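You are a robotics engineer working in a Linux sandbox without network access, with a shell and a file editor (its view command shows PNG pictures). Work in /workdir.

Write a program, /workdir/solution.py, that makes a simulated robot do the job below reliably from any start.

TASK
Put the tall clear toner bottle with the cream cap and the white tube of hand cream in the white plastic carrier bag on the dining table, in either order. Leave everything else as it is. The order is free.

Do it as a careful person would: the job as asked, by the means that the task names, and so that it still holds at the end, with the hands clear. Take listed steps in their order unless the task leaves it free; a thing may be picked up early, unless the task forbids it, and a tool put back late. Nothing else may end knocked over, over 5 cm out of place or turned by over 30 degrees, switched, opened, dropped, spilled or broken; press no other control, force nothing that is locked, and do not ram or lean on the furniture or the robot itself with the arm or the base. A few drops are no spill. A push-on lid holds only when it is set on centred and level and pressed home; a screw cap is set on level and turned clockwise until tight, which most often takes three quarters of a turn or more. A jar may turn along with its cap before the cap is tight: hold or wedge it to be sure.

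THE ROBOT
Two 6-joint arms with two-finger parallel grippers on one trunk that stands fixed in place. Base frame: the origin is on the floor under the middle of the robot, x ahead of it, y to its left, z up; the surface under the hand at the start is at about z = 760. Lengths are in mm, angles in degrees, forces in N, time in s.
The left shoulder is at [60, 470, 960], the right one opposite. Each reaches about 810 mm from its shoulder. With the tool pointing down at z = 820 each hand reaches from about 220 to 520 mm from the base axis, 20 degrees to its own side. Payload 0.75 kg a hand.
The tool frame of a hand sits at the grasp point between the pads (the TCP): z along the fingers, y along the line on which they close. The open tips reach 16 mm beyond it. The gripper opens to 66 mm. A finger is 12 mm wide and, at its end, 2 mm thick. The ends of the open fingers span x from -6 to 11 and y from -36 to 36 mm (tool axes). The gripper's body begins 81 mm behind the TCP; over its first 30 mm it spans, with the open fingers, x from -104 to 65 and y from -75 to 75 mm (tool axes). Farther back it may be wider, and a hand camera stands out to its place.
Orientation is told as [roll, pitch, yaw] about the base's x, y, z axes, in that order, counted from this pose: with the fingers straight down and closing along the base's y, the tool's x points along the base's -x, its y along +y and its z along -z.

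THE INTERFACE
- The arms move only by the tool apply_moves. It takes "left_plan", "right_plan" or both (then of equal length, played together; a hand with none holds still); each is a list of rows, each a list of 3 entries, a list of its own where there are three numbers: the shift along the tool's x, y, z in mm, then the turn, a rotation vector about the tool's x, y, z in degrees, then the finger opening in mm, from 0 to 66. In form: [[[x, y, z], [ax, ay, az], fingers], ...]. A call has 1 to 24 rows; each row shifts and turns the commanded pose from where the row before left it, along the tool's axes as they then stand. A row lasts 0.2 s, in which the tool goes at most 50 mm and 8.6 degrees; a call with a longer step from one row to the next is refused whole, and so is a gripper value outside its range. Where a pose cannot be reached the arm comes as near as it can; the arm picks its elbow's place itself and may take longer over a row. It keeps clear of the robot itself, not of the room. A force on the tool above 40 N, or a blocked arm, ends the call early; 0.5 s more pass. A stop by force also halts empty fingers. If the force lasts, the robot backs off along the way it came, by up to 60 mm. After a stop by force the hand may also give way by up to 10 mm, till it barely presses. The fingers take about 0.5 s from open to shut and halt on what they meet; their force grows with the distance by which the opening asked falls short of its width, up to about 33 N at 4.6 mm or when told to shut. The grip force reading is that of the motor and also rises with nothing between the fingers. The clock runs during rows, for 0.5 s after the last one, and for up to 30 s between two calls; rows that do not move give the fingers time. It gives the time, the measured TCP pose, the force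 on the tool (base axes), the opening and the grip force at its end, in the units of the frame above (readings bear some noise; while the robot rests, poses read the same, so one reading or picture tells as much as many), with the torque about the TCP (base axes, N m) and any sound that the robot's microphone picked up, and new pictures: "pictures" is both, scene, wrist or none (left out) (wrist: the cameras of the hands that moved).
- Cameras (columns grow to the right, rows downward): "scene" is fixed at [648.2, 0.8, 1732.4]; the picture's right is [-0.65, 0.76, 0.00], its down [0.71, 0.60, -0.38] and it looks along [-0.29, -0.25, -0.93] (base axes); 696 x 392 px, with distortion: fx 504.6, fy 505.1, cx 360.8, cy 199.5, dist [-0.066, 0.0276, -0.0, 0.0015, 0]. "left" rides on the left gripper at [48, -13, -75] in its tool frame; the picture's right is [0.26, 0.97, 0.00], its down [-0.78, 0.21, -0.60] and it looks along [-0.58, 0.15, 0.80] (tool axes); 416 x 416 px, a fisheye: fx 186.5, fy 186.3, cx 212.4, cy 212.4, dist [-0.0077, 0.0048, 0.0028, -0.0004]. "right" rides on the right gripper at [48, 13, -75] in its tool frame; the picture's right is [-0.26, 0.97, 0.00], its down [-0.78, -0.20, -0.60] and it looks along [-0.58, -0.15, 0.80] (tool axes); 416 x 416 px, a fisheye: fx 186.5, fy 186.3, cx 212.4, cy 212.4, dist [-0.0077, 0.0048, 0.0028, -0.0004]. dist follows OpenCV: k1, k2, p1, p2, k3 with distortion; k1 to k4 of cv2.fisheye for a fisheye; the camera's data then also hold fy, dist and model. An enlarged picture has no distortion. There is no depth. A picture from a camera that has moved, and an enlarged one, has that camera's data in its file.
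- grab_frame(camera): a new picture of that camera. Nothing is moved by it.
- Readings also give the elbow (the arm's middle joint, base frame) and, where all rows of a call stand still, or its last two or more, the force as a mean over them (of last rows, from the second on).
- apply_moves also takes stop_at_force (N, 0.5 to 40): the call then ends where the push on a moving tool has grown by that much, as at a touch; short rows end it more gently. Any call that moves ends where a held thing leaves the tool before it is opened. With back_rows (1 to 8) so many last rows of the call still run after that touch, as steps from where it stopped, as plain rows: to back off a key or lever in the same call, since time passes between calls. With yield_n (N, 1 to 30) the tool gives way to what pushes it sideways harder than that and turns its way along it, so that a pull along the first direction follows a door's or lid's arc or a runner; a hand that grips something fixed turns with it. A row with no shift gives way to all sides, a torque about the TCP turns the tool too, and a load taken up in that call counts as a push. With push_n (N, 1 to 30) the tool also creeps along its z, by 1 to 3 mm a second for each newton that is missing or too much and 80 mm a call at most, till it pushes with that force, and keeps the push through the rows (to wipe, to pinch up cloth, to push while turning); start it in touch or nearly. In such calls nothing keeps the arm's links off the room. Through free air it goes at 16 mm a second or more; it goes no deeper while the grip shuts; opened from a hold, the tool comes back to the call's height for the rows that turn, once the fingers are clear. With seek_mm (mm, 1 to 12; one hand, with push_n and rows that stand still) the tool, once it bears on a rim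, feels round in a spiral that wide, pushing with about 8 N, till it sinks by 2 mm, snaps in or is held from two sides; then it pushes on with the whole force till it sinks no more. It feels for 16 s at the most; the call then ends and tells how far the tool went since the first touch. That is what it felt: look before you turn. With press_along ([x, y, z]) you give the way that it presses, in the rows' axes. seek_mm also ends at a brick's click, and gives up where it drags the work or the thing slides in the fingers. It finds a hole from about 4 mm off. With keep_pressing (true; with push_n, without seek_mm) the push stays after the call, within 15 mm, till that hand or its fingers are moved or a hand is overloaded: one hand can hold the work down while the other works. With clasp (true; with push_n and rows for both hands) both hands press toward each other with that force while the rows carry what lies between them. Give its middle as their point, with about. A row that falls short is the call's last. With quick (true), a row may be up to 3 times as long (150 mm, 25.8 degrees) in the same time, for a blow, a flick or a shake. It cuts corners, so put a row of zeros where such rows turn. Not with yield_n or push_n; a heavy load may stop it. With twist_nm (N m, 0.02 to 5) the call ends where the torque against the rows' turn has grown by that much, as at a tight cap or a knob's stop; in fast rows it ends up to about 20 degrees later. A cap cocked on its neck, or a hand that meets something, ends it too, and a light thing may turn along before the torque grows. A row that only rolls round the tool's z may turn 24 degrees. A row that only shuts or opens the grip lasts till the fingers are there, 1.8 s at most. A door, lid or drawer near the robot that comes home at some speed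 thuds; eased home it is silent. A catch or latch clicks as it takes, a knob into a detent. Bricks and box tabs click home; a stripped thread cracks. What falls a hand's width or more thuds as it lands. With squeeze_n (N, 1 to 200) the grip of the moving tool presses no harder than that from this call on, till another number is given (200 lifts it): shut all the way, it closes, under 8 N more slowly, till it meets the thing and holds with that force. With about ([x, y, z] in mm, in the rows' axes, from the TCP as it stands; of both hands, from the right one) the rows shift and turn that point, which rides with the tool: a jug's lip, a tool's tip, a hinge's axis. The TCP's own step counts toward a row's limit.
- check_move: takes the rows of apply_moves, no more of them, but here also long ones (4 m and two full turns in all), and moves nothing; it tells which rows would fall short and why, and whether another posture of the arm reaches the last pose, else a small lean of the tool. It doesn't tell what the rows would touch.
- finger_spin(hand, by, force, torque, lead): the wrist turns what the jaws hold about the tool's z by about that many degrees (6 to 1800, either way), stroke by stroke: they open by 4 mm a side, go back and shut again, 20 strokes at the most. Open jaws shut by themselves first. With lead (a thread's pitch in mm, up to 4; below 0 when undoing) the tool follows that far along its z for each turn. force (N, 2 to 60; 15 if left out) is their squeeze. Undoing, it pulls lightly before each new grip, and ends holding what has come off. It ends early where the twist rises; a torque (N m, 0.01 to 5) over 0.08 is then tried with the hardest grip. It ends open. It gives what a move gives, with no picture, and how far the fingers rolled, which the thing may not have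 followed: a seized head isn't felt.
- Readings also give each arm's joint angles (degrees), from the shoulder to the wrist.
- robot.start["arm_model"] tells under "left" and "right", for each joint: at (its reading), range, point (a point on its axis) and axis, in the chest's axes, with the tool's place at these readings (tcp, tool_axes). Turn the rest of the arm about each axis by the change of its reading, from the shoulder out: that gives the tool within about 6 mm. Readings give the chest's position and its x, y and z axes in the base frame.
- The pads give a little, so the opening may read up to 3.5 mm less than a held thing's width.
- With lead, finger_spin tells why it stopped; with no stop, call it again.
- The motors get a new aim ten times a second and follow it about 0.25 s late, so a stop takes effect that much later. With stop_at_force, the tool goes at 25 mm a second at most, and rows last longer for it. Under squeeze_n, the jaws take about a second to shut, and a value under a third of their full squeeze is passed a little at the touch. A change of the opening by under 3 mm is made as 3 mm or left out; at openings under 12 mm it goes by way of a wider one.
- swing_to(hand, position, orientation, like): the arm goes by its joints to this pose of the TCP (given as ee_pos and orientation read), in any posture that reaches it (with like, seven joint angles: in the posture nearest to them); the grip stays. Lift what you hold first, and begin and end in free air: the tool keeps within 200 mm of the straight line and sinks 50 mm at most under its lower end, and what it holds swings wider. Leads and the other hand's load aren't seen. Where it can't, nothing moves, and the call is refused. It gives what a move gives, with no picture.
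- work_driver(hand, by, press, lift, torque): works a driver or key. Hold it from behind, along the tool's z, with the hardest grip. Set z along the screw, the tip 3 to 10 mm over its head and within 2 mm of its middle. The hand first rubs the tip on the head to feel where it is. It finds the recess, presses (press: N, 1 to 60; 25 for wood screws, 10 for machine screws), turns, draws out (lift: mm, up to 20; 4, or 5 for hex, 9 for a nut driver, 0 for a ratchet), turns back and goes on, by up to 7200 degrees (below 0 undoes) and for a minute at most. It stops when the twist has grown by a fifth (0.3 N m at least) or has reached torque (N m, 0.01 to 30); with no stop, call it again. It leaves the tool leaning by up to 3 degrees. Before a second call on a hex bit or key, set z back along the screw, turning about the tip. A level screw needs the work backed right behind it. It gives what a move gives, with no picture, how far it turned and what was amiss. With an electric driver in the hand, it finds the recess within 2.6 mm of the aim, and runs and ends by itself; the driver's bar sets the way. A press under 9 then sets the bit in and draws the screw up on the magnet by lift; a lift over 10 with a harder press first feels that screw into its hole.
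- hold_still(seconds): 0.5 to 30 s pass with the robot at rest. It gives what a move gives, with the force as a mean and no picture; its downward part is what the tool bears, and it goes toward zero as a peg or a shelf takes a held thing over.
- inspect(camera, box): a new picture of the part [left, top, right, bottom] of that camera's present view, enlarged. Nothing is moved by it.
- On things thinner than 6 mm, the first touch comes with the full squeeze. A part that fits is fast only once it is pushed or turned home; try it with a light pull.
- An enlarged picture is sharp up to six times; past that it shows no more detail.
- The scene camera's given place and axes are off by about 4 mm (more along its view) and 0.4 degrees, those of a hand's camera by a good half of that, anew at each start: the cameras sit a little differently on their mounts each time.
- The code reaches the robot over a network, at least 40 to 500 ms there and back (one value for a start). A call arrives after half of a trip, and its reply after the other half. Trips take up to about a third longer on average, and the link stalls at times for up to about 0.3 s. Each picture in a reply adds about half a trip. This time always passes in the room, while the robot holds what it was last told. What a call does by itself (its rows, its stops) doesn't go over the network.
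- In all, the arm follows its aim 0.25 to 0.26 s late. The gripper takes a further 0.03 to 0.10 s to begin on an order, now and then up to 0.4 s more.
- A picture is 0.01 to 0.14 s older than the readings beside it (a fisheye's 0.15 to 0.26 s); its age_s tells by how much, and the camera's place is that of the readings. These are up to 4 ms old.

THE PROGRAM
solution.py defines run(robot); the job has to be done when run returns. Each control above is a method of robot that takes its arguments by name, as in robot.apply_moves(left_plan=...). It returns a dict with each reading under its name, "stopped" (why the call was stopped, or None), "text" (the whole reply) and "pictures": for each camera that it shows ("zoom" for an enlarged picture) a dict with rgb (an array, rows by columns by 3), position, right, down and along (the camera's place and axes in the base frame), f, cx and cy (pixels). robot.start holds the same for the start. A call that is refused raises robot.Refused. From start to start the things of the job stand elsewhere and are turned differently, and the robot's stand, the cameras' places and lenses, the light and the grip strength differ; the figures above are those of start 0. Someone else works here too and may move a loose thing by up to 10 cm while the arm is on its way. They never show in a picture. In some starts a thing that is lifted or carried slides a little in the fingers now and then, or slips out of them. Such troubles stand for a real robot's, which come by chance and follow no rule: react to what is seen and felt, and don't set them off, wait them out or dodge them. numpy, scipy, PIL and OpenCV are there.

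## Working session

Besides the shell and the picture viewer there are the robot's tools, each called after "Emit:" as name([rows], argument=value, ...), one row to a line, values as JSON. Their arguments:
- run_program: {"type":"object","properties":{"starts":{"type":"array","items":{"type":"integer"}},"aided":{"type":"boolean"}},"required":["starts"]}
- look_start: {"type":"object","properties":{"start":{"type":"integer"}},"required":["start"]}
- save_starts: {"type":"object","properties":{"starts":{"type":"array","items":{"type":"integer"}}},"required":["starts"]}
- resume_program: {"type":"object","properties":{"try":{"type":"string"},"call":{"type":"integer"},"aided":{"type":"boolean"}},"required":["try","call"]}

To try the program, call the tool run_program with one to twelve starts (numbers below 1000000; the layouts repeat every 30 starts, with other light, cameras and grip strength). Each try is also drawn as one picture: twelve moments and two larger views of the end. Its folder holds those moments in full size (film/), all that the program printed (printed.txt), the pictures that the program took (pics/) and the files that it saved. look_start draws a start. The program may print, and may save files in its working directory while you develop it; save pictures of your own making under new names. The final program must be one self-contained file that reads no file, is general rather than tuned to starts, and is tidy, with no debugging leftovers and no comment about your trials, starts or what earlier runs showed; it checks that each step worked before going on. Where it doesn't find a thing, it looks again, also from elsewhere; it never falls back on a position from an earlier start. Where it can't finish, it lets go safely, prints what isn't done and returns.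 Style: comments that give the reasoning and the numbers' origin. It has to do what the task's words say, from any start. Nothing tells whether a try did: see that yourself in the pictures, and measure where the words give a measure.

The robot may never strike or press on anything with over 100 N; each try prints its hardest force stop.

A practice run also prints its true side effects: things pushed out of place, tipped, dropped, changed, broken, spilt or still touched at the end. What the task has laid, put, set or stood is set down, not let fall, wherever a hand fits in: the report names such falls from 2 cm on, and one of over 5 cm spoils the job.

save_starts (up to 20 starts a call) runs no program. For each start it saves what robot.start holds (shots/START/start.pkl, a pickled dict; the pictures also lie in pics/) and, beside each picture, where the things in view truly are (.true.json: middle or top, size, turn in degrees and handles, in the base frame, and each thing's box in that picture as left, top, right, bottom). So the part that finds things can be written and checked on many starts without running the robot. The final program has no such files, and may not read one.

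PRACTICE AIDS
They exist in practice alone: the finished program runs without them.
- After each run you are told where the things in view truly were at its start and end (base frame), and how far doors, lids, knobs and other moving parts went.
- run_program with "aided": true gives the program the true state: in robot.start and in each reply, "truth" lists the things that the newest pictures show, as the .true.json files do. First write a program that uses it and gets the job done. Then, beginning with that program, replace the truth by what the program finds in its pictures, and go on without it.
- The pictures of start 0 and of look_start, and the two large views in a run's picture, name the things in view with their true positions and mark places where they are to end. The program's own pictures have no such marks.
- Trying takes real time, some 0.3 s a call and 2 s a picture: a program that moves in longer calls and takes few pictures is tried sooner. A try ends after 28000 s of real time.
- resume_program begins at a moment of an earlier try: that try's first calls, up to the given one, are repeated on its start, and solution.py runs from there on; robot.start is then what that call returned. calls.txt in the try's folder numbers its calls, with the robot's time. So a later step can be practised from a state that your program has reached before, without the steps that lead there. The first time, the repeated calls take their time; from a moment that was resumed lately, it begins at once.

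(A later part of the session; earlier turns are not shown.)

```bash
cd /workdir; wc -l dev/*.py solution.py; cat dev/mk.sh; cat dev/p1_geometry.py dev/p2_shapes.py
```

```text
   119 dev/core0.py
    95 dev/p1_geometry.py
   130 dev/p2_shapes.py
   179 dev/p3_see.py
   203 dev/p4_arm.py
   141 dev/p5_plan.py
    35 dev/p6_bag.py
   420 dev/p7_job.py
    16 dev/x_exp.py
    79 dev/x_log.py
    19 dev/x_swing.py
  1282 solution.py
  2718 total
#!/bin/bash
cd /workdir/dev; cat p[1-7]_*.py $1 > ../solution.py; python3 -m py_compile ../solution.py
"""Put the toner bottle and the tube of hand cream into the carrier bag.

The bag lies slumped on the table, and its mouth is shorter than either thing.  Each thing is
therefore gripped from the side, slid foot first under the rim and laid flat on the bag's floor.
Only the right hand reaches the bag; what it cannot grip is first moved along the table.

Lengths are in mm and angles in degrees; a pose is a 4 x 4 matrix in the base frame.
"""
from contextlib import suppress
from itertools import product

import cv2
import numpy as np
from scipy.ndimage import distance_transform_edt
from scipy.optimize import least_squares
from scipy.spatial import cKDTree
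from scipy.spatial.transform import Rotation

TABLE_Z = 760.0
X, Y, Z = np.eye(3)


# ---------------------------------------------------------------------------------- poses

def shift(*offset):
    pose = np.eye(4)
    pose[:3, 3] = np.hstack(offset)
    return pose


def turn(axis, degrees):
    pose = np.eye(4)
    pose[:3, :3] = cv2.Rodrigues(unit(axis) * np.radians(degrees))[0]
    return pose


def unit(vector):
    return np.asarray(vector, float) / np.linalg.norm(vector)


def inverse(pose):
    return np.linalg.inv(pose)


def carry(pose, points):
    return np.asarray(points) @ pose[:3, :3].T + pose[:3, 3]


def heading(vector):
    return np.degrees(np.arctan2(vector[1], vector[0]))


def wrap(degrees):
    return (degrees + 180) % 360 - 180


def turn_between(a, b):
    """Rotation vector in degrees that takes pose a to pose b, in the axes of a."""
    return Rotation.from_matrix(a[:3, :3].T @ b[:3, :3]).as_rotvec(degrees=True)


def distance(a, b):
    return np.linalg.norm(a[:3, 3] - b[:3, 3])


def blend(a, b, share):
    """The pose that share of the way from a to b, on a straight line and turning evenly."""
    pose = a.copy()
    pose[:3, :3] = a[:3, :3] @ cv2.Rodrigues(np.radians(turn_between(a, b)) * share)[0]
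    pose[:3, 3] += share * (b[:3, 3] - a[:3, 3])
    return pose


def line(a, b, step):
    """The poses after a up to b, at most step mm and step / 4 degrees (8 at most) apart."""
    angle = np.linalg.norm(turn_between(a, b))
    count = int(max(distance(a, b) / step, angle / min(step / 4, 8))) + 1
    return [blend(a, b, (i + 1) / count) for i in range(count)]


def backed(pose, by):
    return pose @ shift(0, 0, -by)


def raised(pose, by):
    return shift(0, 0, by) @ pose


def frame(origin, z_axis, x_hint):
    """The pose with this z axis whose x axis comes nearest to x_hint."""
    z_axis = unit(z_axis)
    y_axis = unit(np.cross(z_axis, x_hint))
    pose = shift(origin)
    pose[:3, :3] = np.column_stack([np.cross(y_axis, z_axis), y_axis, z_axis])
    return pose


# --------------------------------------------------------------------------------- shapes

class Shape:
    """A thing as oval sections (height, half width along x, along y) over its foot's middle."""

    def __init__(self, name, sections, grips, cap_from=None, seam=None):
        self.name, self.grips, self.seam = name, grips, seam
        self.sections = np.array(sections, float)
        self.length = self.sections[-1, 0]
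        self.middle = Z * self.length / 2
        self.is_round = np.allclose(self.sections[:, 1], self.sections[:, 2])
        heights = np.union1d(self.sections[:, 0], np.arange(0, self.length, 8))
        self.parts = [(self.rings(heights, 36), 1.0)]
        if cap_from:
            # An opaque cap shows its own outline even in front of the clear body.
            self.parts.append((self.rings(np.linspace(cap_from, self.length, 4), 36), 0.3))

    def half_widths(self, heights):
        return [np.interp(heights, self.sections[:, 0], self.sections[:, i]) for i in (1, 2)]

    def rings(self, heights, count):
        """Points of the surface: one ring of count points for each height."""
        heights = np.asarray(heights, float)
        a, b = self.half_widths(heights)
        angles = np.linspace(0, 2 * np.pi, count, endpoint=False)
        return np.dstack([np.outer(a, np.cos(angles)), np.outer(b, np.sin(angles)),
                          np.outer(heights, np.ones(count))])

    def skin(self):
        return self.rings(np.linspace(0, self.length, 9), 8).reshape(-1, 3)

    def gaps(self, points):
        """How far points, given in the thing's own axes, are outside it."""
        along = np.clip(points[:, 2], 0, self.length)
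        beside = np.hypot(points[:, 0], points[:, 1]) - self.half_widths(along)[0]
        beyond = np.abs(points[:, 2] - along)
        return np.where(beyond > 0, np.hypot(np.maximum(beside, 0), beyond), beside)

    def contour(self, picture, pose, count):
        lines = [outline(picture, rings, pose, int(count * share)) for rings, share in self.parts]
        if self.seam:
            # The groove round a cap shows where it is seen within 60 degrees of square on.
            ring, normals = loop(picture, self.rings([self.seam], count // 2)[0], pose)
            shows = ring[:, :2] @ unit(carry(inverse(pose), picture.eye) - Z * self.seam)[:2] > ring[0, 0] / 2
            lines.append((ring[shows], normals[shows]))
        return [np.concatenate(column) for column in zip(*lines)]

    def standing(self):
        """The ways it can stand at the origin, close enough for one of them to match."""
        return [turn(Z, yaw) for yaw in ([0] if self.is_round else range(0, 180, 15))]

    def lying(self):
        """The ways it can lie with its middle over the origin: a tube flat or on its edge."""
        foot, (_, wide, flat) = self.sections[1, 2], self.sections[-1]
        rests = [(0, Y)] if self.is_round else [(flat - foot, Y), (wide - foot, Z)]
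        return [turn(Z, yaw) @ frame([-self.length / 2, 0, foot], [self.length, 0, rise], across)
                for rise, across in rests for yaw in range(0, 360, 8)]


class Outline:
    """A slumped thing as its widest loop: radius and height for every 10 degrees round it."""

    is_round = False

    def __init__(self, name, top, radii, heights):
        self.name, self.top, self.radii = name, top, radii
        angles = np.radians(np.arange(0, 360, 5))
        radii, heights = (np.interp(angles, angles[::2], values, period=2 * np.pi)
                          for values in (radii, heights))
        self.rim = np.column_stack([radii * np.cos(angles), radii * np.sin(angles), heights])
        self.middle = Z * heights.mean()

    def skin(self):
        return self.rim

    def gaps(self, points):
        radii = np.interp(heading(points.T), range(0, 360, 10), self.radii, period=360)
        return np.maximum(np.hypot(points[:, 0], points[:, 1]) - radii, points[:, 2] - self.top)

    def contour(self, picture, pose, count):
        return loop(picture, self.rim, pose)

    def standing(self):
        return [turn(Z, yaw) for yaw in range(0, 360, 6)]


BOTTLE = Shape("toner bottle",
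               [(0, 22, 22), (3, 24, 24), (146, 24, 24), (160, 18.5, 18.5), (174, 11.5, 11.5),
                (179, 14, 14), (201, 14, 14)],
               grips=[(75, 100), (60, 105), (45, 122), (30, 138)], cap_from=179)
TUBE = Shape("hand cream tube",
             [(0, 19, 19), (20, 19.5, 19.5), (24, 20, 20), (45, 21, 19), (65, 23.5, 16),
              (90, 26.5, 11), (115, 29.5, 5.5), (132, 31, 1), (140, 31, 1)],
             grips=[(70, 58), (60, 58), (45, 62), (30, 75)], seam=21)
BAG = Outline("carrier bag", 82,
              [175, 172, 169, 177, 187, 186, 172, 161, 155, 151, 151, 154, 160, 169, 172, 165, 177, 174,
               171, 185, 179, 177, 175, 165, 155, 137, 132, 131, 137, 144, 153, 152, 159, 168, 168, 174],
              [83, 79, 79, 81, 78, 65, 54, 49, 45, 42, 42, 45, 52, 64, 76, 81, 70, 50,
               46, 57, 60, 56, 56, 59, 65, 74, 74, 72, 68, 64, 60, 72, 79, 83, 86, 85])


# The bottle goes first: a tube in the mouth would pull the rim down and lie in its way.
THINGS = (BOTTLE, TUBE)
# Near the gripper's most, in N; both things are capped and take it without harm.
SQUEEZE = 30


def is_standing(pose):
    return pose[2, 2] > 0.7


def spin(shape, pose, degrees):
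    """So many degrees of doubt about a thing's heading, unless its heading doesn't show."""
    return 0 if shape.is_round and is_standing(pose) else degrees


def centred(held):
    """A thing's pose in tool axes once the closing fingers have drawn it into their middle."""
    return frame(held[:3, 3] * [1, 0, 1], held[:3, 2] * [1, 0, 1], held[:3, 0])


def grip_height(held):
    """How far over its foot a thing is gripped, given its pose in tool axes."""
    return -held[:3, 3] @ held[:3, 2]


def middle(shape, pose):
    return carry(pose, shape.middle)
```

```bash
cd /workdir; cat dev/p3_see.py
```

```text
# ------------------------------------------------------------------------------- pictures

# Weights of brightness, redness and yellowness.  Both things are yellowish and the bag is not,
# so yellowness alone shows them in it without its creases.
ALL_SHADES, YELLOW_ONLY = (1, 1.5, 1.5), (0, 0, 1)


class Picture:
    """A picture with its camera's model and the directions of its edges."""

    def __init__(self, data, grain, correction=np.eye(4), weights=ALL_SHADES):
        self.data, self.rgb, self.correction = data, data["rgb"], correction
        self.eye = carry(correction, data["position"])
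        self.axes = np.array([data["right"], data["down"], data["along"]]) @ correction[:3, :3].T
        self.size = np.array(self.rgb.shape[1::-1])
        # Logarithms make an edge in the shade count as much as one in the light.
        red, green, blue = np.log(blur(self.rgb.astype(np.float32), grain) + 8).transpose(2, 0, 1)
        self.redness = red - green
        layers = np.dstack([(red + green + blue) / 3, self.redness, green - blue]) * np.float32(weights)
        dy, dx = np.gradient(layers, axis=(0, 1))
        power = (dx**2 + dy**2).sum(2)
        # Doubled angles, so that dark-to-light and light-to-dark agree.  The length goes to 1
        # for all edges well over the grain, so the clear bottle's faint ones count in full.
        self.edges = ((dx + 1j * dy)**2).sum(2) / (power + 6 * np.median(power) + 1e-6)
        if data.get("model") == "fisheye":
            # The round picture ends 1.12 rad off its axis, and that rim is no thing's edge.
            rows, columns = np.indices(power.shape)
            self.edges[np.hypot(columns - data["cx"], rows - data["cy"]) > 1.09 * data["f"]] = 0
        self.blurred = {}

    def yellows(self):
        return Picture(self.data, 2.5, self.correction, YELLOW_ONLY)

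    def project(self, points):
        x, y, z = np.moveaxis((np.asarray(points) - self.eye) @ self.axes.T, -1, 0)
        data = self.data
        k = data.get("dist", np.zeros(5))
        if data.get("model") == "fisheye":
            radius = np.hypot(x, y) + 1e-9
            angle = np.arctan2(radius, z)
            scale = angle * np.polyval([*k[::-1], 1], angle**2) / radius
            x, y = x * scale, y * scale
        else:
            x, y = x / z, y / z
            r2 = x * x + y * y
            scale = 1 + r2 * (k[0] + r2 * (k[1] + r2 * k[4]))
            x, y = (x * scale + 2 * k[2] * x * y + k[3] * (r2 + 2 * x * x),
                    y * scale + 2 * k[3] * x * y + k[2] * (r2 + 2 * y * y))
        return np.stack([data["f"] * x + data["cx"], data.get("fy", data["f"]) * y + data["cy"]], -1)

    def pixels_per_mm(self, point):
        return self.data["f"] / np.linalg.norm(point - self.eye)

    def sample(self, image, pixels):
        """The image's values at these pixels; zero outside it."""
        index = np.rint(pixels).astype(int)
        inside = np.all((index >= 0) & (index < self.size), -1)
        index[~inside] = 0
        return image[index[..., 1], index[..., 0]] * inside

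    def edges_within(self, pixels):
        key = round(pixels * 2) / 2
        if key not in self.blurred:
            self.blurred[key] = blur(self.edges.real, key) + 1j * blur(self.edges.imag, key)
        return self.blurred[key]


def blur(image, sigma):
    return cv2.GaussianBlur(np.ascontiguousarray(image), (0, 0), max(sigma, 0.1))


def outline(picture, rings, pose, count):
    """Points of the rings that lie on their outline in the picture, and its doubled normals."""
    pixels = picture.project(carry(pose, rings))
    low, span = pixels.min((0, 1)), np.ptp(pixels, axis=(0, 1))
    pixels = ((pixels - low) * 240 / span.max() + 2).astype(np.float32)
    canvas = np.zeros((245, 245), np.uint8)
    for i in range(len(pixels) - 1):
        hull = cv2.convexHull(pixels[i:i + 2].reshape(-1, 2))
        cv2.fillConvexPoly(canvas, np.rint(hull).astype(np.int32), 1)
    border = max(cv2.findContours(canvas, cv2.RETR_EXTERNAL, cv2.CHAIN_APPROX_NONE)[0], key=len)[:, 0]
    picks = np.linspace(0, len(border), count, endpoint=False).astype(int)
    tangents = (border[(picks + 5) % len(border)] - border[picks - 5]) @ [1, 1j]
    nearest = cKDTree(pixels.reshape(-1, 2)).query(border[picks])[1]
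    return rings.reshape(-1, 3)[nearest], -np.exp(2j * np.angle(tangents))


def loop(picture, points, pose):
    """The points of a closed line, and its doubled normals in the picture."""
    pixels = picture.project(carry(pose, points)) @ [1, 1j]
    return points, -np.exp(2j * np.angle(np.roll(pixels, -1) - np.roll(pixels, 1)))


def agreement(picture, contour, poses, slack):
    """For each pose, how well the picture's edges run along the contour: from -1 to 1."""
    points, normals = contour
    placed = points @ poses[:, :3, :3].transpose(0, 2, 1) + poses[:, None, :3, 3]
    edges = picture.sample(picture.edges_within(slack), picture.project(placed))
    return (edges * normals.conj()).real.mean(1)


def fit(picture, shape, guess, spread, pivot=None, draws=20000):
    """The best (agreement, pose) near a guess that is off by about spread: 3 shifts, 3 turns."""
    random = np.random.default_rng(0)
    spread = np.array(spread, float)
    pivot = middle(shape, guess) if pivot is None else pivot
    scale = picture.pixels_per_mm(middle(shape, guess))

    def nudged(steps):
        moves = np.tile(np.eye(4), (len(steps), 1, 1))
        moves[:, :3, :3] = Rotation.from_rotvec(steps[:, 3:], degrees=True).as_matrix()
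        moves[:, :3, 3] = steps[:, :3] + pivot - moves[:, :3, :3] @ pivot
        return moves @ guess

    def rate(steps, contour, slack):
        # The small penalty only settles what the picture leaves open.
        penalty = 0.004 * ((steps / np.maximum(spread, 1e-6))**2).sum(1)
        return agreement(picture, contour, nudged(steps), slack * scale) - penalty

    steps = random.normal(size=(draws, 6)) * spread
    steps = steps[np.argsort(-rate(steps, shape.contour(picture, guess, 50), 2.5))[:200]]
    stride = np.minimum(spread, [3, 3, 3, 2, 2, 3])
    results = []
    # The six best that differ are each homed in on, with ever less slack (mm) on the edges.
    while len(steps) and len(results) < 6:
        step = steps[:1]
        steps = steps[np.abs(steps - step).max(1) > 8]
        for size, slack in ((1.5, 2), (1, 1.5), (1, 1), (0.6, 1), (0.4, 0.6), (0.25, 0.6)):
            contour = shape.contour(picture, nudged(step)[0], 100)
            for _ in range(2):
                tries = step + random.normal(size=(200, 6)) * stride * size
                step = tries[np.argsort(-rate(tries, contour, slack))[:10]].mean(0, keepdims=True)
        results.append((rate(step, contour, slack)[0], nudged(step)[0]))
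    return max(results, key=lambda result: result[0])


class Table:
    """A map of the bare table top within the arms' reach, from one picture."""

    CELL = 5.0

    def __init__(self, picture):
        x, y = np.meshgrid(np.arange(150, 850, self.CELL), np.arange(-750, 750, self.CELL))
        self.cells = np.dstack([x, y, np.full_like(x, TABLE_Z)])
        # The cloth's red is about 1.4 times its green; greys stay under 1.1 in any cast.
        bare = picture.sample(picture.redness, picture.project(self.cells)) > 0.16
        self.bare = blur(bare.astype(np.float32), 1.5) > 0.5

    def covered(self, least, most):
        """The cells whose nearest bare table is between least and most mm away."""
        away = distance_transform_edt(~self.bare) * self.CELL
        return self.cells[(away >= least) & (away <= most)]

    def free(self, mm):
        """The cells that have nothing but bare table within so many mm."""
        return self.cells[distance_transform_edt(np.pad(self.bare, 1))[1:-1, 1:-1] * self.CELL >= mm]


def candidates(picture, shape, postures, spots, slack, count):
    """The likeliest poses of a thing in one of these postures at one of these spots."""
    found = []
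    # Within a tile of 120 mm the thing is seen from much the same side.
    tiles = np.unique(spots[:, :2] // 120, axis=0, return_inverse=True)[1].ravel()
    for tile in np.unique(tiles):
        here = spots[tiles == tile]
        pixels = slack * picture.pixels_per_mm(here[0])
        for posture in postures:
            poses = np.tile(posture, (len(here), 1, 1))
            poses[:, :3, 3] += here
            contour = shape.contour(picture, shift(here.mean(0)) @ posture, 40)
            scores = agreement(picture, contour, poses, pixels)
            found.append((scores.max(), poses[scores.argmax()]))
    best = []
    for _, pose in sorted(found, key=lambda entry: -entry[0]):
        if len(best) < count and all(distance(pose, other) > 30 for other in best):
            best.append(pose)
    return best
```

```bash
cd /workdir; cat dev/p4_arm.py dev/p5_plan.py dev/p6_bag.py
```

```text
# ----------------------------------------------------------------------------------- arms

# Link lengths and joint ranges as robot.start["arm_model"] gives them with all joints at zero.
UPPER_ARM, FOREARM, WRIST_TO_TCP = np.array([59.5, 0, 300]), 300.0, 199.8
JOINT_LOW = np.array([-175, -104, 2, -175, -105, -175])
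JOINT_HIGH = np.array([175, 70, 178, 175, 126, 175])
# The wrist reaches 606 mm from the shoulder.  Toward that the elbow's friction reads as ever
# more force on the tool, and would end a move at 40 N.
WRIST_REACH = 578.0
FINGERS_DOWN = turn(Y, 180)
FULL_OPENING = 66.0


class Interrupted(Exception):
    """A step did not work out; the situation has to be looked at afresh."""


def linkage(q):
    """The tool's pose from the shoulder for these joint angles."""
    elbow = turn(Z, q[0]) @ turn(Y, q[1]) @ shift(UPPER_ARM) @ turn(Y, q[2])
    wrist = elbow @ shift(0, 0, FOREARM) @ turn(Z, q[3]) @ turn(Y, q[4])
    return wrist @ turn(Z, q[5]) @ shift(0, 0, WRIST_TO_TCP)


class Arm:
    """One arm: its kinematics, and moves that make up for its misread and soft joints.

    Poses are those of the scene camera's world; "read" ones are as the robot itself counts.
    """

    def __init__(self, robot, side):
        self.robot, self.side, self.reply = robot, side, robot.start
        model = robot.start["arm_model"][side]
        self.read_shoulder = np.add(model["point"][1], robot.start["chest position"])
        # The left arm counts its three rolling joints the other way round.
        roll = np.sign(model["axis"][0][2])
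        self.signs = np.array([roll, 1, 1, roll, 1, roll])
        self.shoulder, self.offsets, self.sightings = self.read_shoulder, np.zeros(6), []
        self.opening = FULL_OPENING
        # Rows continue from the commanded pose, which no reading gives, so it is tracked here.
        self.aim = self.read_pose

    @property
    def read_pose(self):
        pose = shift(self.reply[self.side + "_ee_pos"])
        angles = self.reply[self.side + "_orientation"]
        pose[:3, :3] = Rotation.from_euler("xyz", angles, degrees=True).as_matrix()
        return pose @ FINGERS_DOWN

    @property
    def joints(self):
        return np.delete(self.reply[self.side + "_joint angles"], 2) * self.signs + self.offsets

    @property
    def pose(self):
        return self.forward(self.joints)

    @property
    def width(self):
        return self.reply[self.side + "_gripper_width"]

    def forward(self, q):
        return shift(self.shoulder) @ linkage(q)

    def solve(self, pose, reach=WRIST_REACH):
        """Joint angles for a tool pose with the forearm rolled the least, or None."""
        wrist = pose[:3, 3] - WRIST_TO_TCP * pose[:3, 2] - self.shoulder
        span, upper = np.linalg.norm(wrist), np.linalg.norm(UPPER_ARM)
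        # Nearer than 150 mm the hand would fold against the arm's own foot.
        if span > reach or np.hypot(wrist[0], wrist[1]) < 150:
            return None
        slope = np.degrees(np.arccos(wrist[2] / span))
        at_shoulder = np.degrees(np.arccos((upper**2 + span**2 - FOREARM**2) / (2 * upper * span)))
        at_wrist = np.degrees(np.arccos((FOREARM**2 + span**2 - upper**2) / (2 * FOREARM * span)))
        lean = slope - at_shoulder - heading(UPPER_ARM[[2, 0]])
        hand = (turn(Z, heading(wrist)) @ turn(Y, slope + at_wrist))[:3, :3].T @ pose[:3, :3]
        roll = (heading(hand[:, 2]) + 90) % 180 - 90
        hand = turn(Z, -roll)[:3, :3] @ hand
        pitch = heading(hand[[2, 0], 2])
        q = np.array([heading(wrist), lean, slope + at_wrist - lean, roll, pitch,
                      heading(hand[1, [1, 0]])])
        # 6 degrees from each joint's end leave room for corrections.
        return q if np.all((q > JOINT_LOW + 6) & (q < JOINT_HIGH - 6)) else None

    def facing(self, point, tilt):
        """The tool at point, tilted from straight down away from the shoulder."""
        away = heading(point - self.shoulder)
        return shift(point) @ turn(Z, away) @ turn(Y, -tilt) @ FINGERS_DOWN

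    def as_read(self, pose):
        """What the readings are when the tool is at this pose."""
        q = self.solve(pose, reach=605)
        q = self.joints if q is None else q
        return shift(self.read_shoulder) @ linkage(q - self.offsets) @ inverse(self.forward(q)) @ pose

    def look(self, tool_pose):
        """A picture from the hand's camera, placed as if the tool were at this pose."""
        data = self.robot.grab_frame(camera=self.side)["pictures"][self.side]
        return Picture(data, 1.8, tool_pose @ inverse(self.read_pose))

    def calibrate(self, shape, seen, known):
        """Learn the joints' offsets from where the hand saw a thing and where it is known to be.

        A few degrees of forearm roll put a level hand up to 50 mm aside.  A shift of the
        shoulder takes up the scene camera's own error of 4 mm and 0.4 degrees.
        """
        self.sightings.append((self.joints - self.offsets, shape, inverse(self.pose) @ seen, known))
        # Pointing down in mid-reach, the tips read true to some millimetres.
        down = self.solve(self.facing(self.shoulder + [450, 0, -100], 0))

        def misfit(guess):
            offsets, moved = guess[:6], guess[6:]
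            terms = [offsets / [2, 0.7, 0.7, 4, 1.5, 1.5], moved / [7, 7, 2],
                     (linkage(down + offsets) - linkage(down))[:3, 3] / 4]
            for q, thing, in_tool, place in self.sightings:
                pose = shift(self.read_shoulder + moved) @ linkage(q + offsets) @ in_tool
                error = in_tool[:3, :3] @ pose[:3, :3].T @ (middle(thing, pose) - middle(thing, place))
                # A picture gives bearings far better than distances and turns.
                terms += [error / [3, 3, 10],
                          turn_between(place, pose) / [3, 3, np.inf if thing.is_round else 4]]
            return np.concatenate(terms)

        best = least_squares(misfit, np.zeros(9), loss="soft_l1", f_scale=2).x
        self.offsets, self.shoulder = best[:6], self.read_shoulder + best[6:]

    def send(self, aims, **options):
        """Command the tool through these read poses, a row each; False if a row fell short."""
        rows = [[(inverse(a) @ b)[:3, 3].tolist(), turn_between(a, b).tolist(), self.opening]
                for a, b in zip([self.aim] + aims, aims)]
        try:
            self.reply = self.robot.apply_moves(**{self.side + "_plan": rows}, **options)
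        except self.robot.Refused as refusal:
            raise Interrupted(f"the {self.side} arm was refused a move: {refusal}") from refusal
        self.aim = aims[-1]
        if self.reply["stopped"]:
            self.aim = self.read_pose
            raise Interrupted(f"the {self.side} arm {self.reply['stopped']}")
        if "out of reach" in self.reply["text"]:
            self.hold_here()
            return False
        return True

    def hold_here(self):
        """Command the pose that the arm has, since a row that fell short leaves its aim unknown."""
        self.aim = self.read_pose
        with suppress(self.robot.Refused):
            self.reply = self.robot.swing_to(
                hand=self.side, position=self.reply[self.side + "_ee_pos"],
                orientation=self.reply[self.side + "_orientation"], like=self.reply[self.side + "_joint angles"])

    def follow(self, way, step):
        """Go through these sets of joint angles; False if the arm fell short or its load slid."""
        aims, width = [], self.width
        for q in way:
            aim = shift(self.read_shoulder) @ linkage(q - self.offsets)
            aims += line(aims[-1] if aims else self.aim, aim, step)
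            # A call that begins with a straight wrist tends to fall short, so none ends there.
            if len(aims) > 20 or (len(aims) > 10 and abs(q[4]) > 16) or q is way[-1]:
                whole = all(self.send(aims[i:i + 24]) for i in range(0, len(aims), 24))
                # Both things taper upward, so the fingers close in as one slides down.
                if not whole or width - self.width > 1.5:
                    return False
                aims = []
        return True

    def reach(self, pose, step=15, tolerance=3.0, tries=4):
        """Go straight to a pose, then aim beyond it by what the soft joints fall short."""
        goal = self.as_read(pose)
        for _ in range(tries):
            now = self.read_pose
            if distance(now, goal) < tolerance and np.linalg.norm(turn_between(now, goal)) < 3:
                break
            aim = self.aim.copy()
            aim[:3, :3] = goal[:3, :3] @ now[:3, :3].T @ aim[:3, :3]
            aim[:3, 3] += goal[:3, 3] - now[:3, 3]
            # Sag and friction account for up to 40 mm; more would only press on something.
            aim = blend(goal, aim, min(1.0, 40 / max(distance(goal, aim), 1e-6)))
            while (np.linalg.norm(carry(aim, -WRIST_TO_TCP * Z) - self.read_shoulder) > 600
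                   and distance(goal, aim) > 1):
                aim = blend(goal, aim, 0.7)
            self.send(line(self.aim, aim, step))
        if distance(self.read_pose, goal) > tolerance + 20:
            raise Interrupted(f"the {self.side} hand does not get where it is sent")

    def touch_down(self, height):
        """Go down in short steps, by about height, till the hand stays behind its command."""
        # Till the hand is seen to follow, friction alone may hold it back by 20 mm.
        free_lag = 20
        for _ in range(int(max(height, 0) / 5) + 14):
            before = self.read_pose[2, 3]
            self.send([raised(self.aim, -5)])
            lag = self.read_pose[2, 3] - self.aim[2, 3]
            if before - self.read_pose[2, 3] > 4:
                free_lag = lag
            # The arm gives about 0.7 N a millimetre, so this is a press of 4 to 8 N.
            elif lag > free_lag + 6:
                return

    def set_fingers(self, opening, **options):
        self.opening = opening
        self.send([self.aim] * 3, **options)


# ------------------------------------------------------------------------------- planning

def box_points(x_range, y_range, z_range, spacing=25):
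    axes = [np.linspace(a, b, int((b - a) / spacing) + 2) for a, b in (x_range, y_range, z_range)]
    return np.stack(np.meshgrid(*axes), -1).reshape(-1, 3)


# The open hand in tool axes: tips, finger frames, camera, body and wrist.
HAND = np.vstack([box_points((-6, 11), (-36, 36), (-5, 16)),
                  box_points((-12, 18), (-55, 55), (-40, -25)),
                  box_points((-20, 25), (-75, 75), (-70, -55)),
                  box_points((35, 62), (-26, 26), (-81, -63)),
                  box_points((-45, 65), (-75, 75), (-130, -81)),
                  box_points((-104, -45), (-35, 35), (-160, -81)),
                  box_points((-40, 40), (-40, 40), (-240, -150), 40)])
# The robot's own base plate ends at x = 180 and lies 127 mm under the shoulders.
PLATE_EDGE, PLATE_Z = 180.0, 833.0
BACK_OFF = 90.0


def clearance(points, places):
    """Least distance of the points from the base plate and from the things at their places."""
    gaps = [shape.gaps(carry(inverse(pose), points)).min() for shape, pose in places.items()]
    return min(gaps + [np.maximum(points[:, 0] - PLATE_EDGE, points[:, 2] - PLATE_Z).min()])


def posture_cost(arm, poses):
    """How awkward these poses in a row are for the arm; infinite where it can't follow them."""
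    joints = [arm.solve(pose) for pose in poses]
    if any(q is None for q in joints):
        return np.inf
    joints = np.array(joints)
    bend, roll, pitch = joints[:, 2], np.abs(joints[:, 3]), joints[:, 4] * np.sign(joints[0, 4])
    # With the wrist almost straight, any turn out of the arm's plane spins the forearm.
    if pitch.min() < 8 or np.any((pitch < 20) & (roll > 10)) or np.abs(np.diff(joints, axis=0)).max() > 60:
        return np.inf
    return roll.max() / 60 + max(0, 22 - pitch.min()) / 20 + max(0, 65 - bend.min()) / 30


def handling_cost(arm, tool, others):
    """The cost of coming to a tool pose along the fingers and leaving it upward, or back."""
    way = [backed(tool, BACK_OFF), backed(tool, BACK_OFF / 2), tool, raised(tool, 40)]
    cost = posture_cost(arm, way)
    if cost == np.inf:
        return cost
    gap = min(clearance(carry(stage, HAND), others) for stage in way)
    return cost + max(0, 35 - gap) / 12 if gap > 8 else np.inf


def best_grip(arm, shape, pose, others, least_angle=0, failed=()):
    """The cost and the tool's pose in the thing's axes for the best clear grip on it."""
    best = np.inf, None
    for angle, height in shape.grips:
        spot = carry(pose, [0, 0, height])
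        if angle < least_angle:
            break
        if is_standing(pose):
            base, sides = frame(spot, Z, spot - arm.shoulder), range(-120, 121, 15)
        else:
            base, sides = frame(spot, pose[:3, 2], -Z), range(-40, 41, 10)
        for side in sides:
            tool = base @ turn(Z, side) @ turn(Y, -angle) @ FINGERS_DOWN @ shift(0, 0, 3)
            # On a lying thing the tips have to stay over the table.
            short = max(0, TABLE_Z + 3 - carry(tool, HAND)[:, 2].min())
            if short > 12:
                continue
            tool = raised(tool, short)
            cost = handling_cost(arm, tool, others) + (shape.grips[0][0] - angle) / 45
            cost += 0 if is_standing(pose) else abs(side) / 30
            # Taken by its flat faces, a tube is a wedge that works its way out of the fingers.
            cost += 0 if shape.is_round else 0.6 * (tool[:3, 1] @ pose[:3, 1])**2
            # Where a try has failed, another way in is better.
            cost += sum(distance(backed(tool, BACK_OFF), backed(other, BACK_OFF)) < 30 for other in failed)
            if cost < best[0]:
                best = cost, inverse(pose) @ tool
    return best


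def tool_for(held, foot, axis, fingers):
    """The tool pose that puts a held thing's foot and axis so, the fingers as near as can be."""
    return frame(foot, axis, fingers) @ inverse(frame(held[:3, 3], held[:3, 2], Z))


def best_stand(arm, held, spot, others):
    """The cost and the tool pose for standing a held thing on a spot."""
    tools = [tool_for(held, spot, Z, carry(turn(Z, side), spot - arm.shoulder))
             for side in range(-60, 61, 15)]
    return min(((handling_cost(arm, tool, others), tool) for tool in tools), key=first)


def first(entry):
    return entry[0]


def route(arm, goal, load, places, floor=TABLE_Z):
    """Joint angles on a way to goal that keeps the hand and its load (in tool axes) clear."""
    def lifted(pose, by):
        # Higher up the arm reaches less far, so the pose is drawn toward the shoulder.
        inward = unit((arm.shoulder - pose[:3, 3]) * [1, 1, 0])
        for pull in range(0, 150, 15):
            q = arm.solve(shift(pull * inward) @ raised(pose, by), reach=565)
            if q is not None:
                return q
        return None

    points = np.vstack([HAND, *load])
    start, end = arm.pose, arm.solve(goal, reach=595)
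    best = np.inf, None
    for rise_start, rise_end in sorted(product((0, 60, 120, 180, 240), repeat=2), key=sum):
        effort = (rise_start + rise_end) / 50
        stops = [arm.joints] + [lifted(pose, rise) for pose, rise in
                                ((start, rise_start), (goal, rise_end)) if rise] + [end]
        if best[0] <= effort or any(q is None for q in stops):
            continue
        # Moving the joints evenly keeps every pose on the way within reach.
        way = [q for a, b in zip(stops, stops[1:])
               for q in np.linspace(a, b, int(np.abs(b - a).max() / 4) + 2)[1:]]
        too_near = too_low = 0
        for pose in map(arm.forward, way):
            placed = carry(pose, points)
            offsets = [(pose - other)[:3, 3] for other in (start, goal)]
            # The ends of the way may be tight and low; elsewhere 55 mm cover the arm's sag.
            margin = min(55, *(np.linalg.norm(offset) / 3 for offset in offsets))
            aside = min(np.linalg.norm(offset[:2]) for offset in offsets)
            too_near = max(too_near, margin - clearance(placed, places))
            too_low = max(too_low, min(floor + 55 - placed[:, 2].min(), aside))
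        best = min(best, (effort + 3 * too_near + too_low, way), key=first)
    if best[1] is None:
        raise Interrupted(f"the {arm.side} arm has no way to its next pose")
    return best[1]


def viewpoint(arm, point, tilts):
    """A pose over all the things with the fingers pointing at a spot, at one of these tilts."""
    for tilt, away in product(tilts, (280, 320, 360, 420, 500)):
        pose = backed(arm.facing(point, tilt), away)
        if pose[2, 3] > TABLE_Z + BOTTLE.length + 65 and arm.solve(pose, reach=560) is not None:
            return pose
    raise Interrupted(f"the {arm.side} arm has nowhere to look from")


# -------------------------------------------------------------------------------- the bag

# The mouth's extent in the bag's axes.
MOUTH_X, MOUTH_Y = (-120, 15), 62
# Gripped at less than this angle to its axis, a thing would bring the hand down on the bag.
LAYING_ANGLE = 60
# A lane: a point in the mouth and the heading in which the foot is slid in.
LANES = {BOTTLE: ((-42, 0), 100), TUBE: ((-76, 0), 100)}
# Stations on a lane: how far along it the foot is, how high, and the thing's slant.
STATIONS = {BOTTLE: [(15, 150, 40), (25, 44, 40), (70, 38, 30), (108, 34, 22), (130, 31, 14), (130, 27, 1)],
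            TUBE: [(15, 140, 35), (25, 46, 35), (55, 42, 25), (82, 38, 14), (85, 23, 1)]}


def laying_poses(arm, shape, held, bag):
    """Tool poses that slide a thing, held at that pose in tool axes, into the bag."""
    # Swung by over 45 degrees from square to the fingers, it would take the hand into the table.
    if not -0.7 < held[2, 2] < 0.2:
        raise Interrupted(f"the {shape.name} has swung round in the fingers")
    point, way = LANES[shape]
    lane = bag @ shift(point, 0) @ turn(Z, way)
    ahead, side = lane[:3, 0], lane[:3, 1] * np.sign(lane[:3, 1] @ (lane[:3, 3] - arm.shoulder))
    # The hand stays as upright as its reach allows, so that the fingers keep off the rim.
    for lean in np.radians(range(0, 46, 3)):
        poses = [tool_for(held, carry(lane, [along, 0, height]),
                          Z * np.sin(np.radians(slant)) - ahead * np.cos(np.radians(slant)),
                          side * np.sin(lean) - Z * np.cos(lean))
                 for along, height, slant in STATIONS[shape]]
        # A thing that sits deep in the fingers would have their tips go into the table.
        tips = np.array([[0, -25, 16], [0, 25, 16]])
        poses = [raised(pose, max(0, TABLE_Z - carry(pose, tips)[:, 2].min())) for pose in poses]
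        if posture_cost(arm, poses) < np.inf:
            return poses
    raise Interrupted(f"the {shape.name} can't be laid in the bag as it is held")
```

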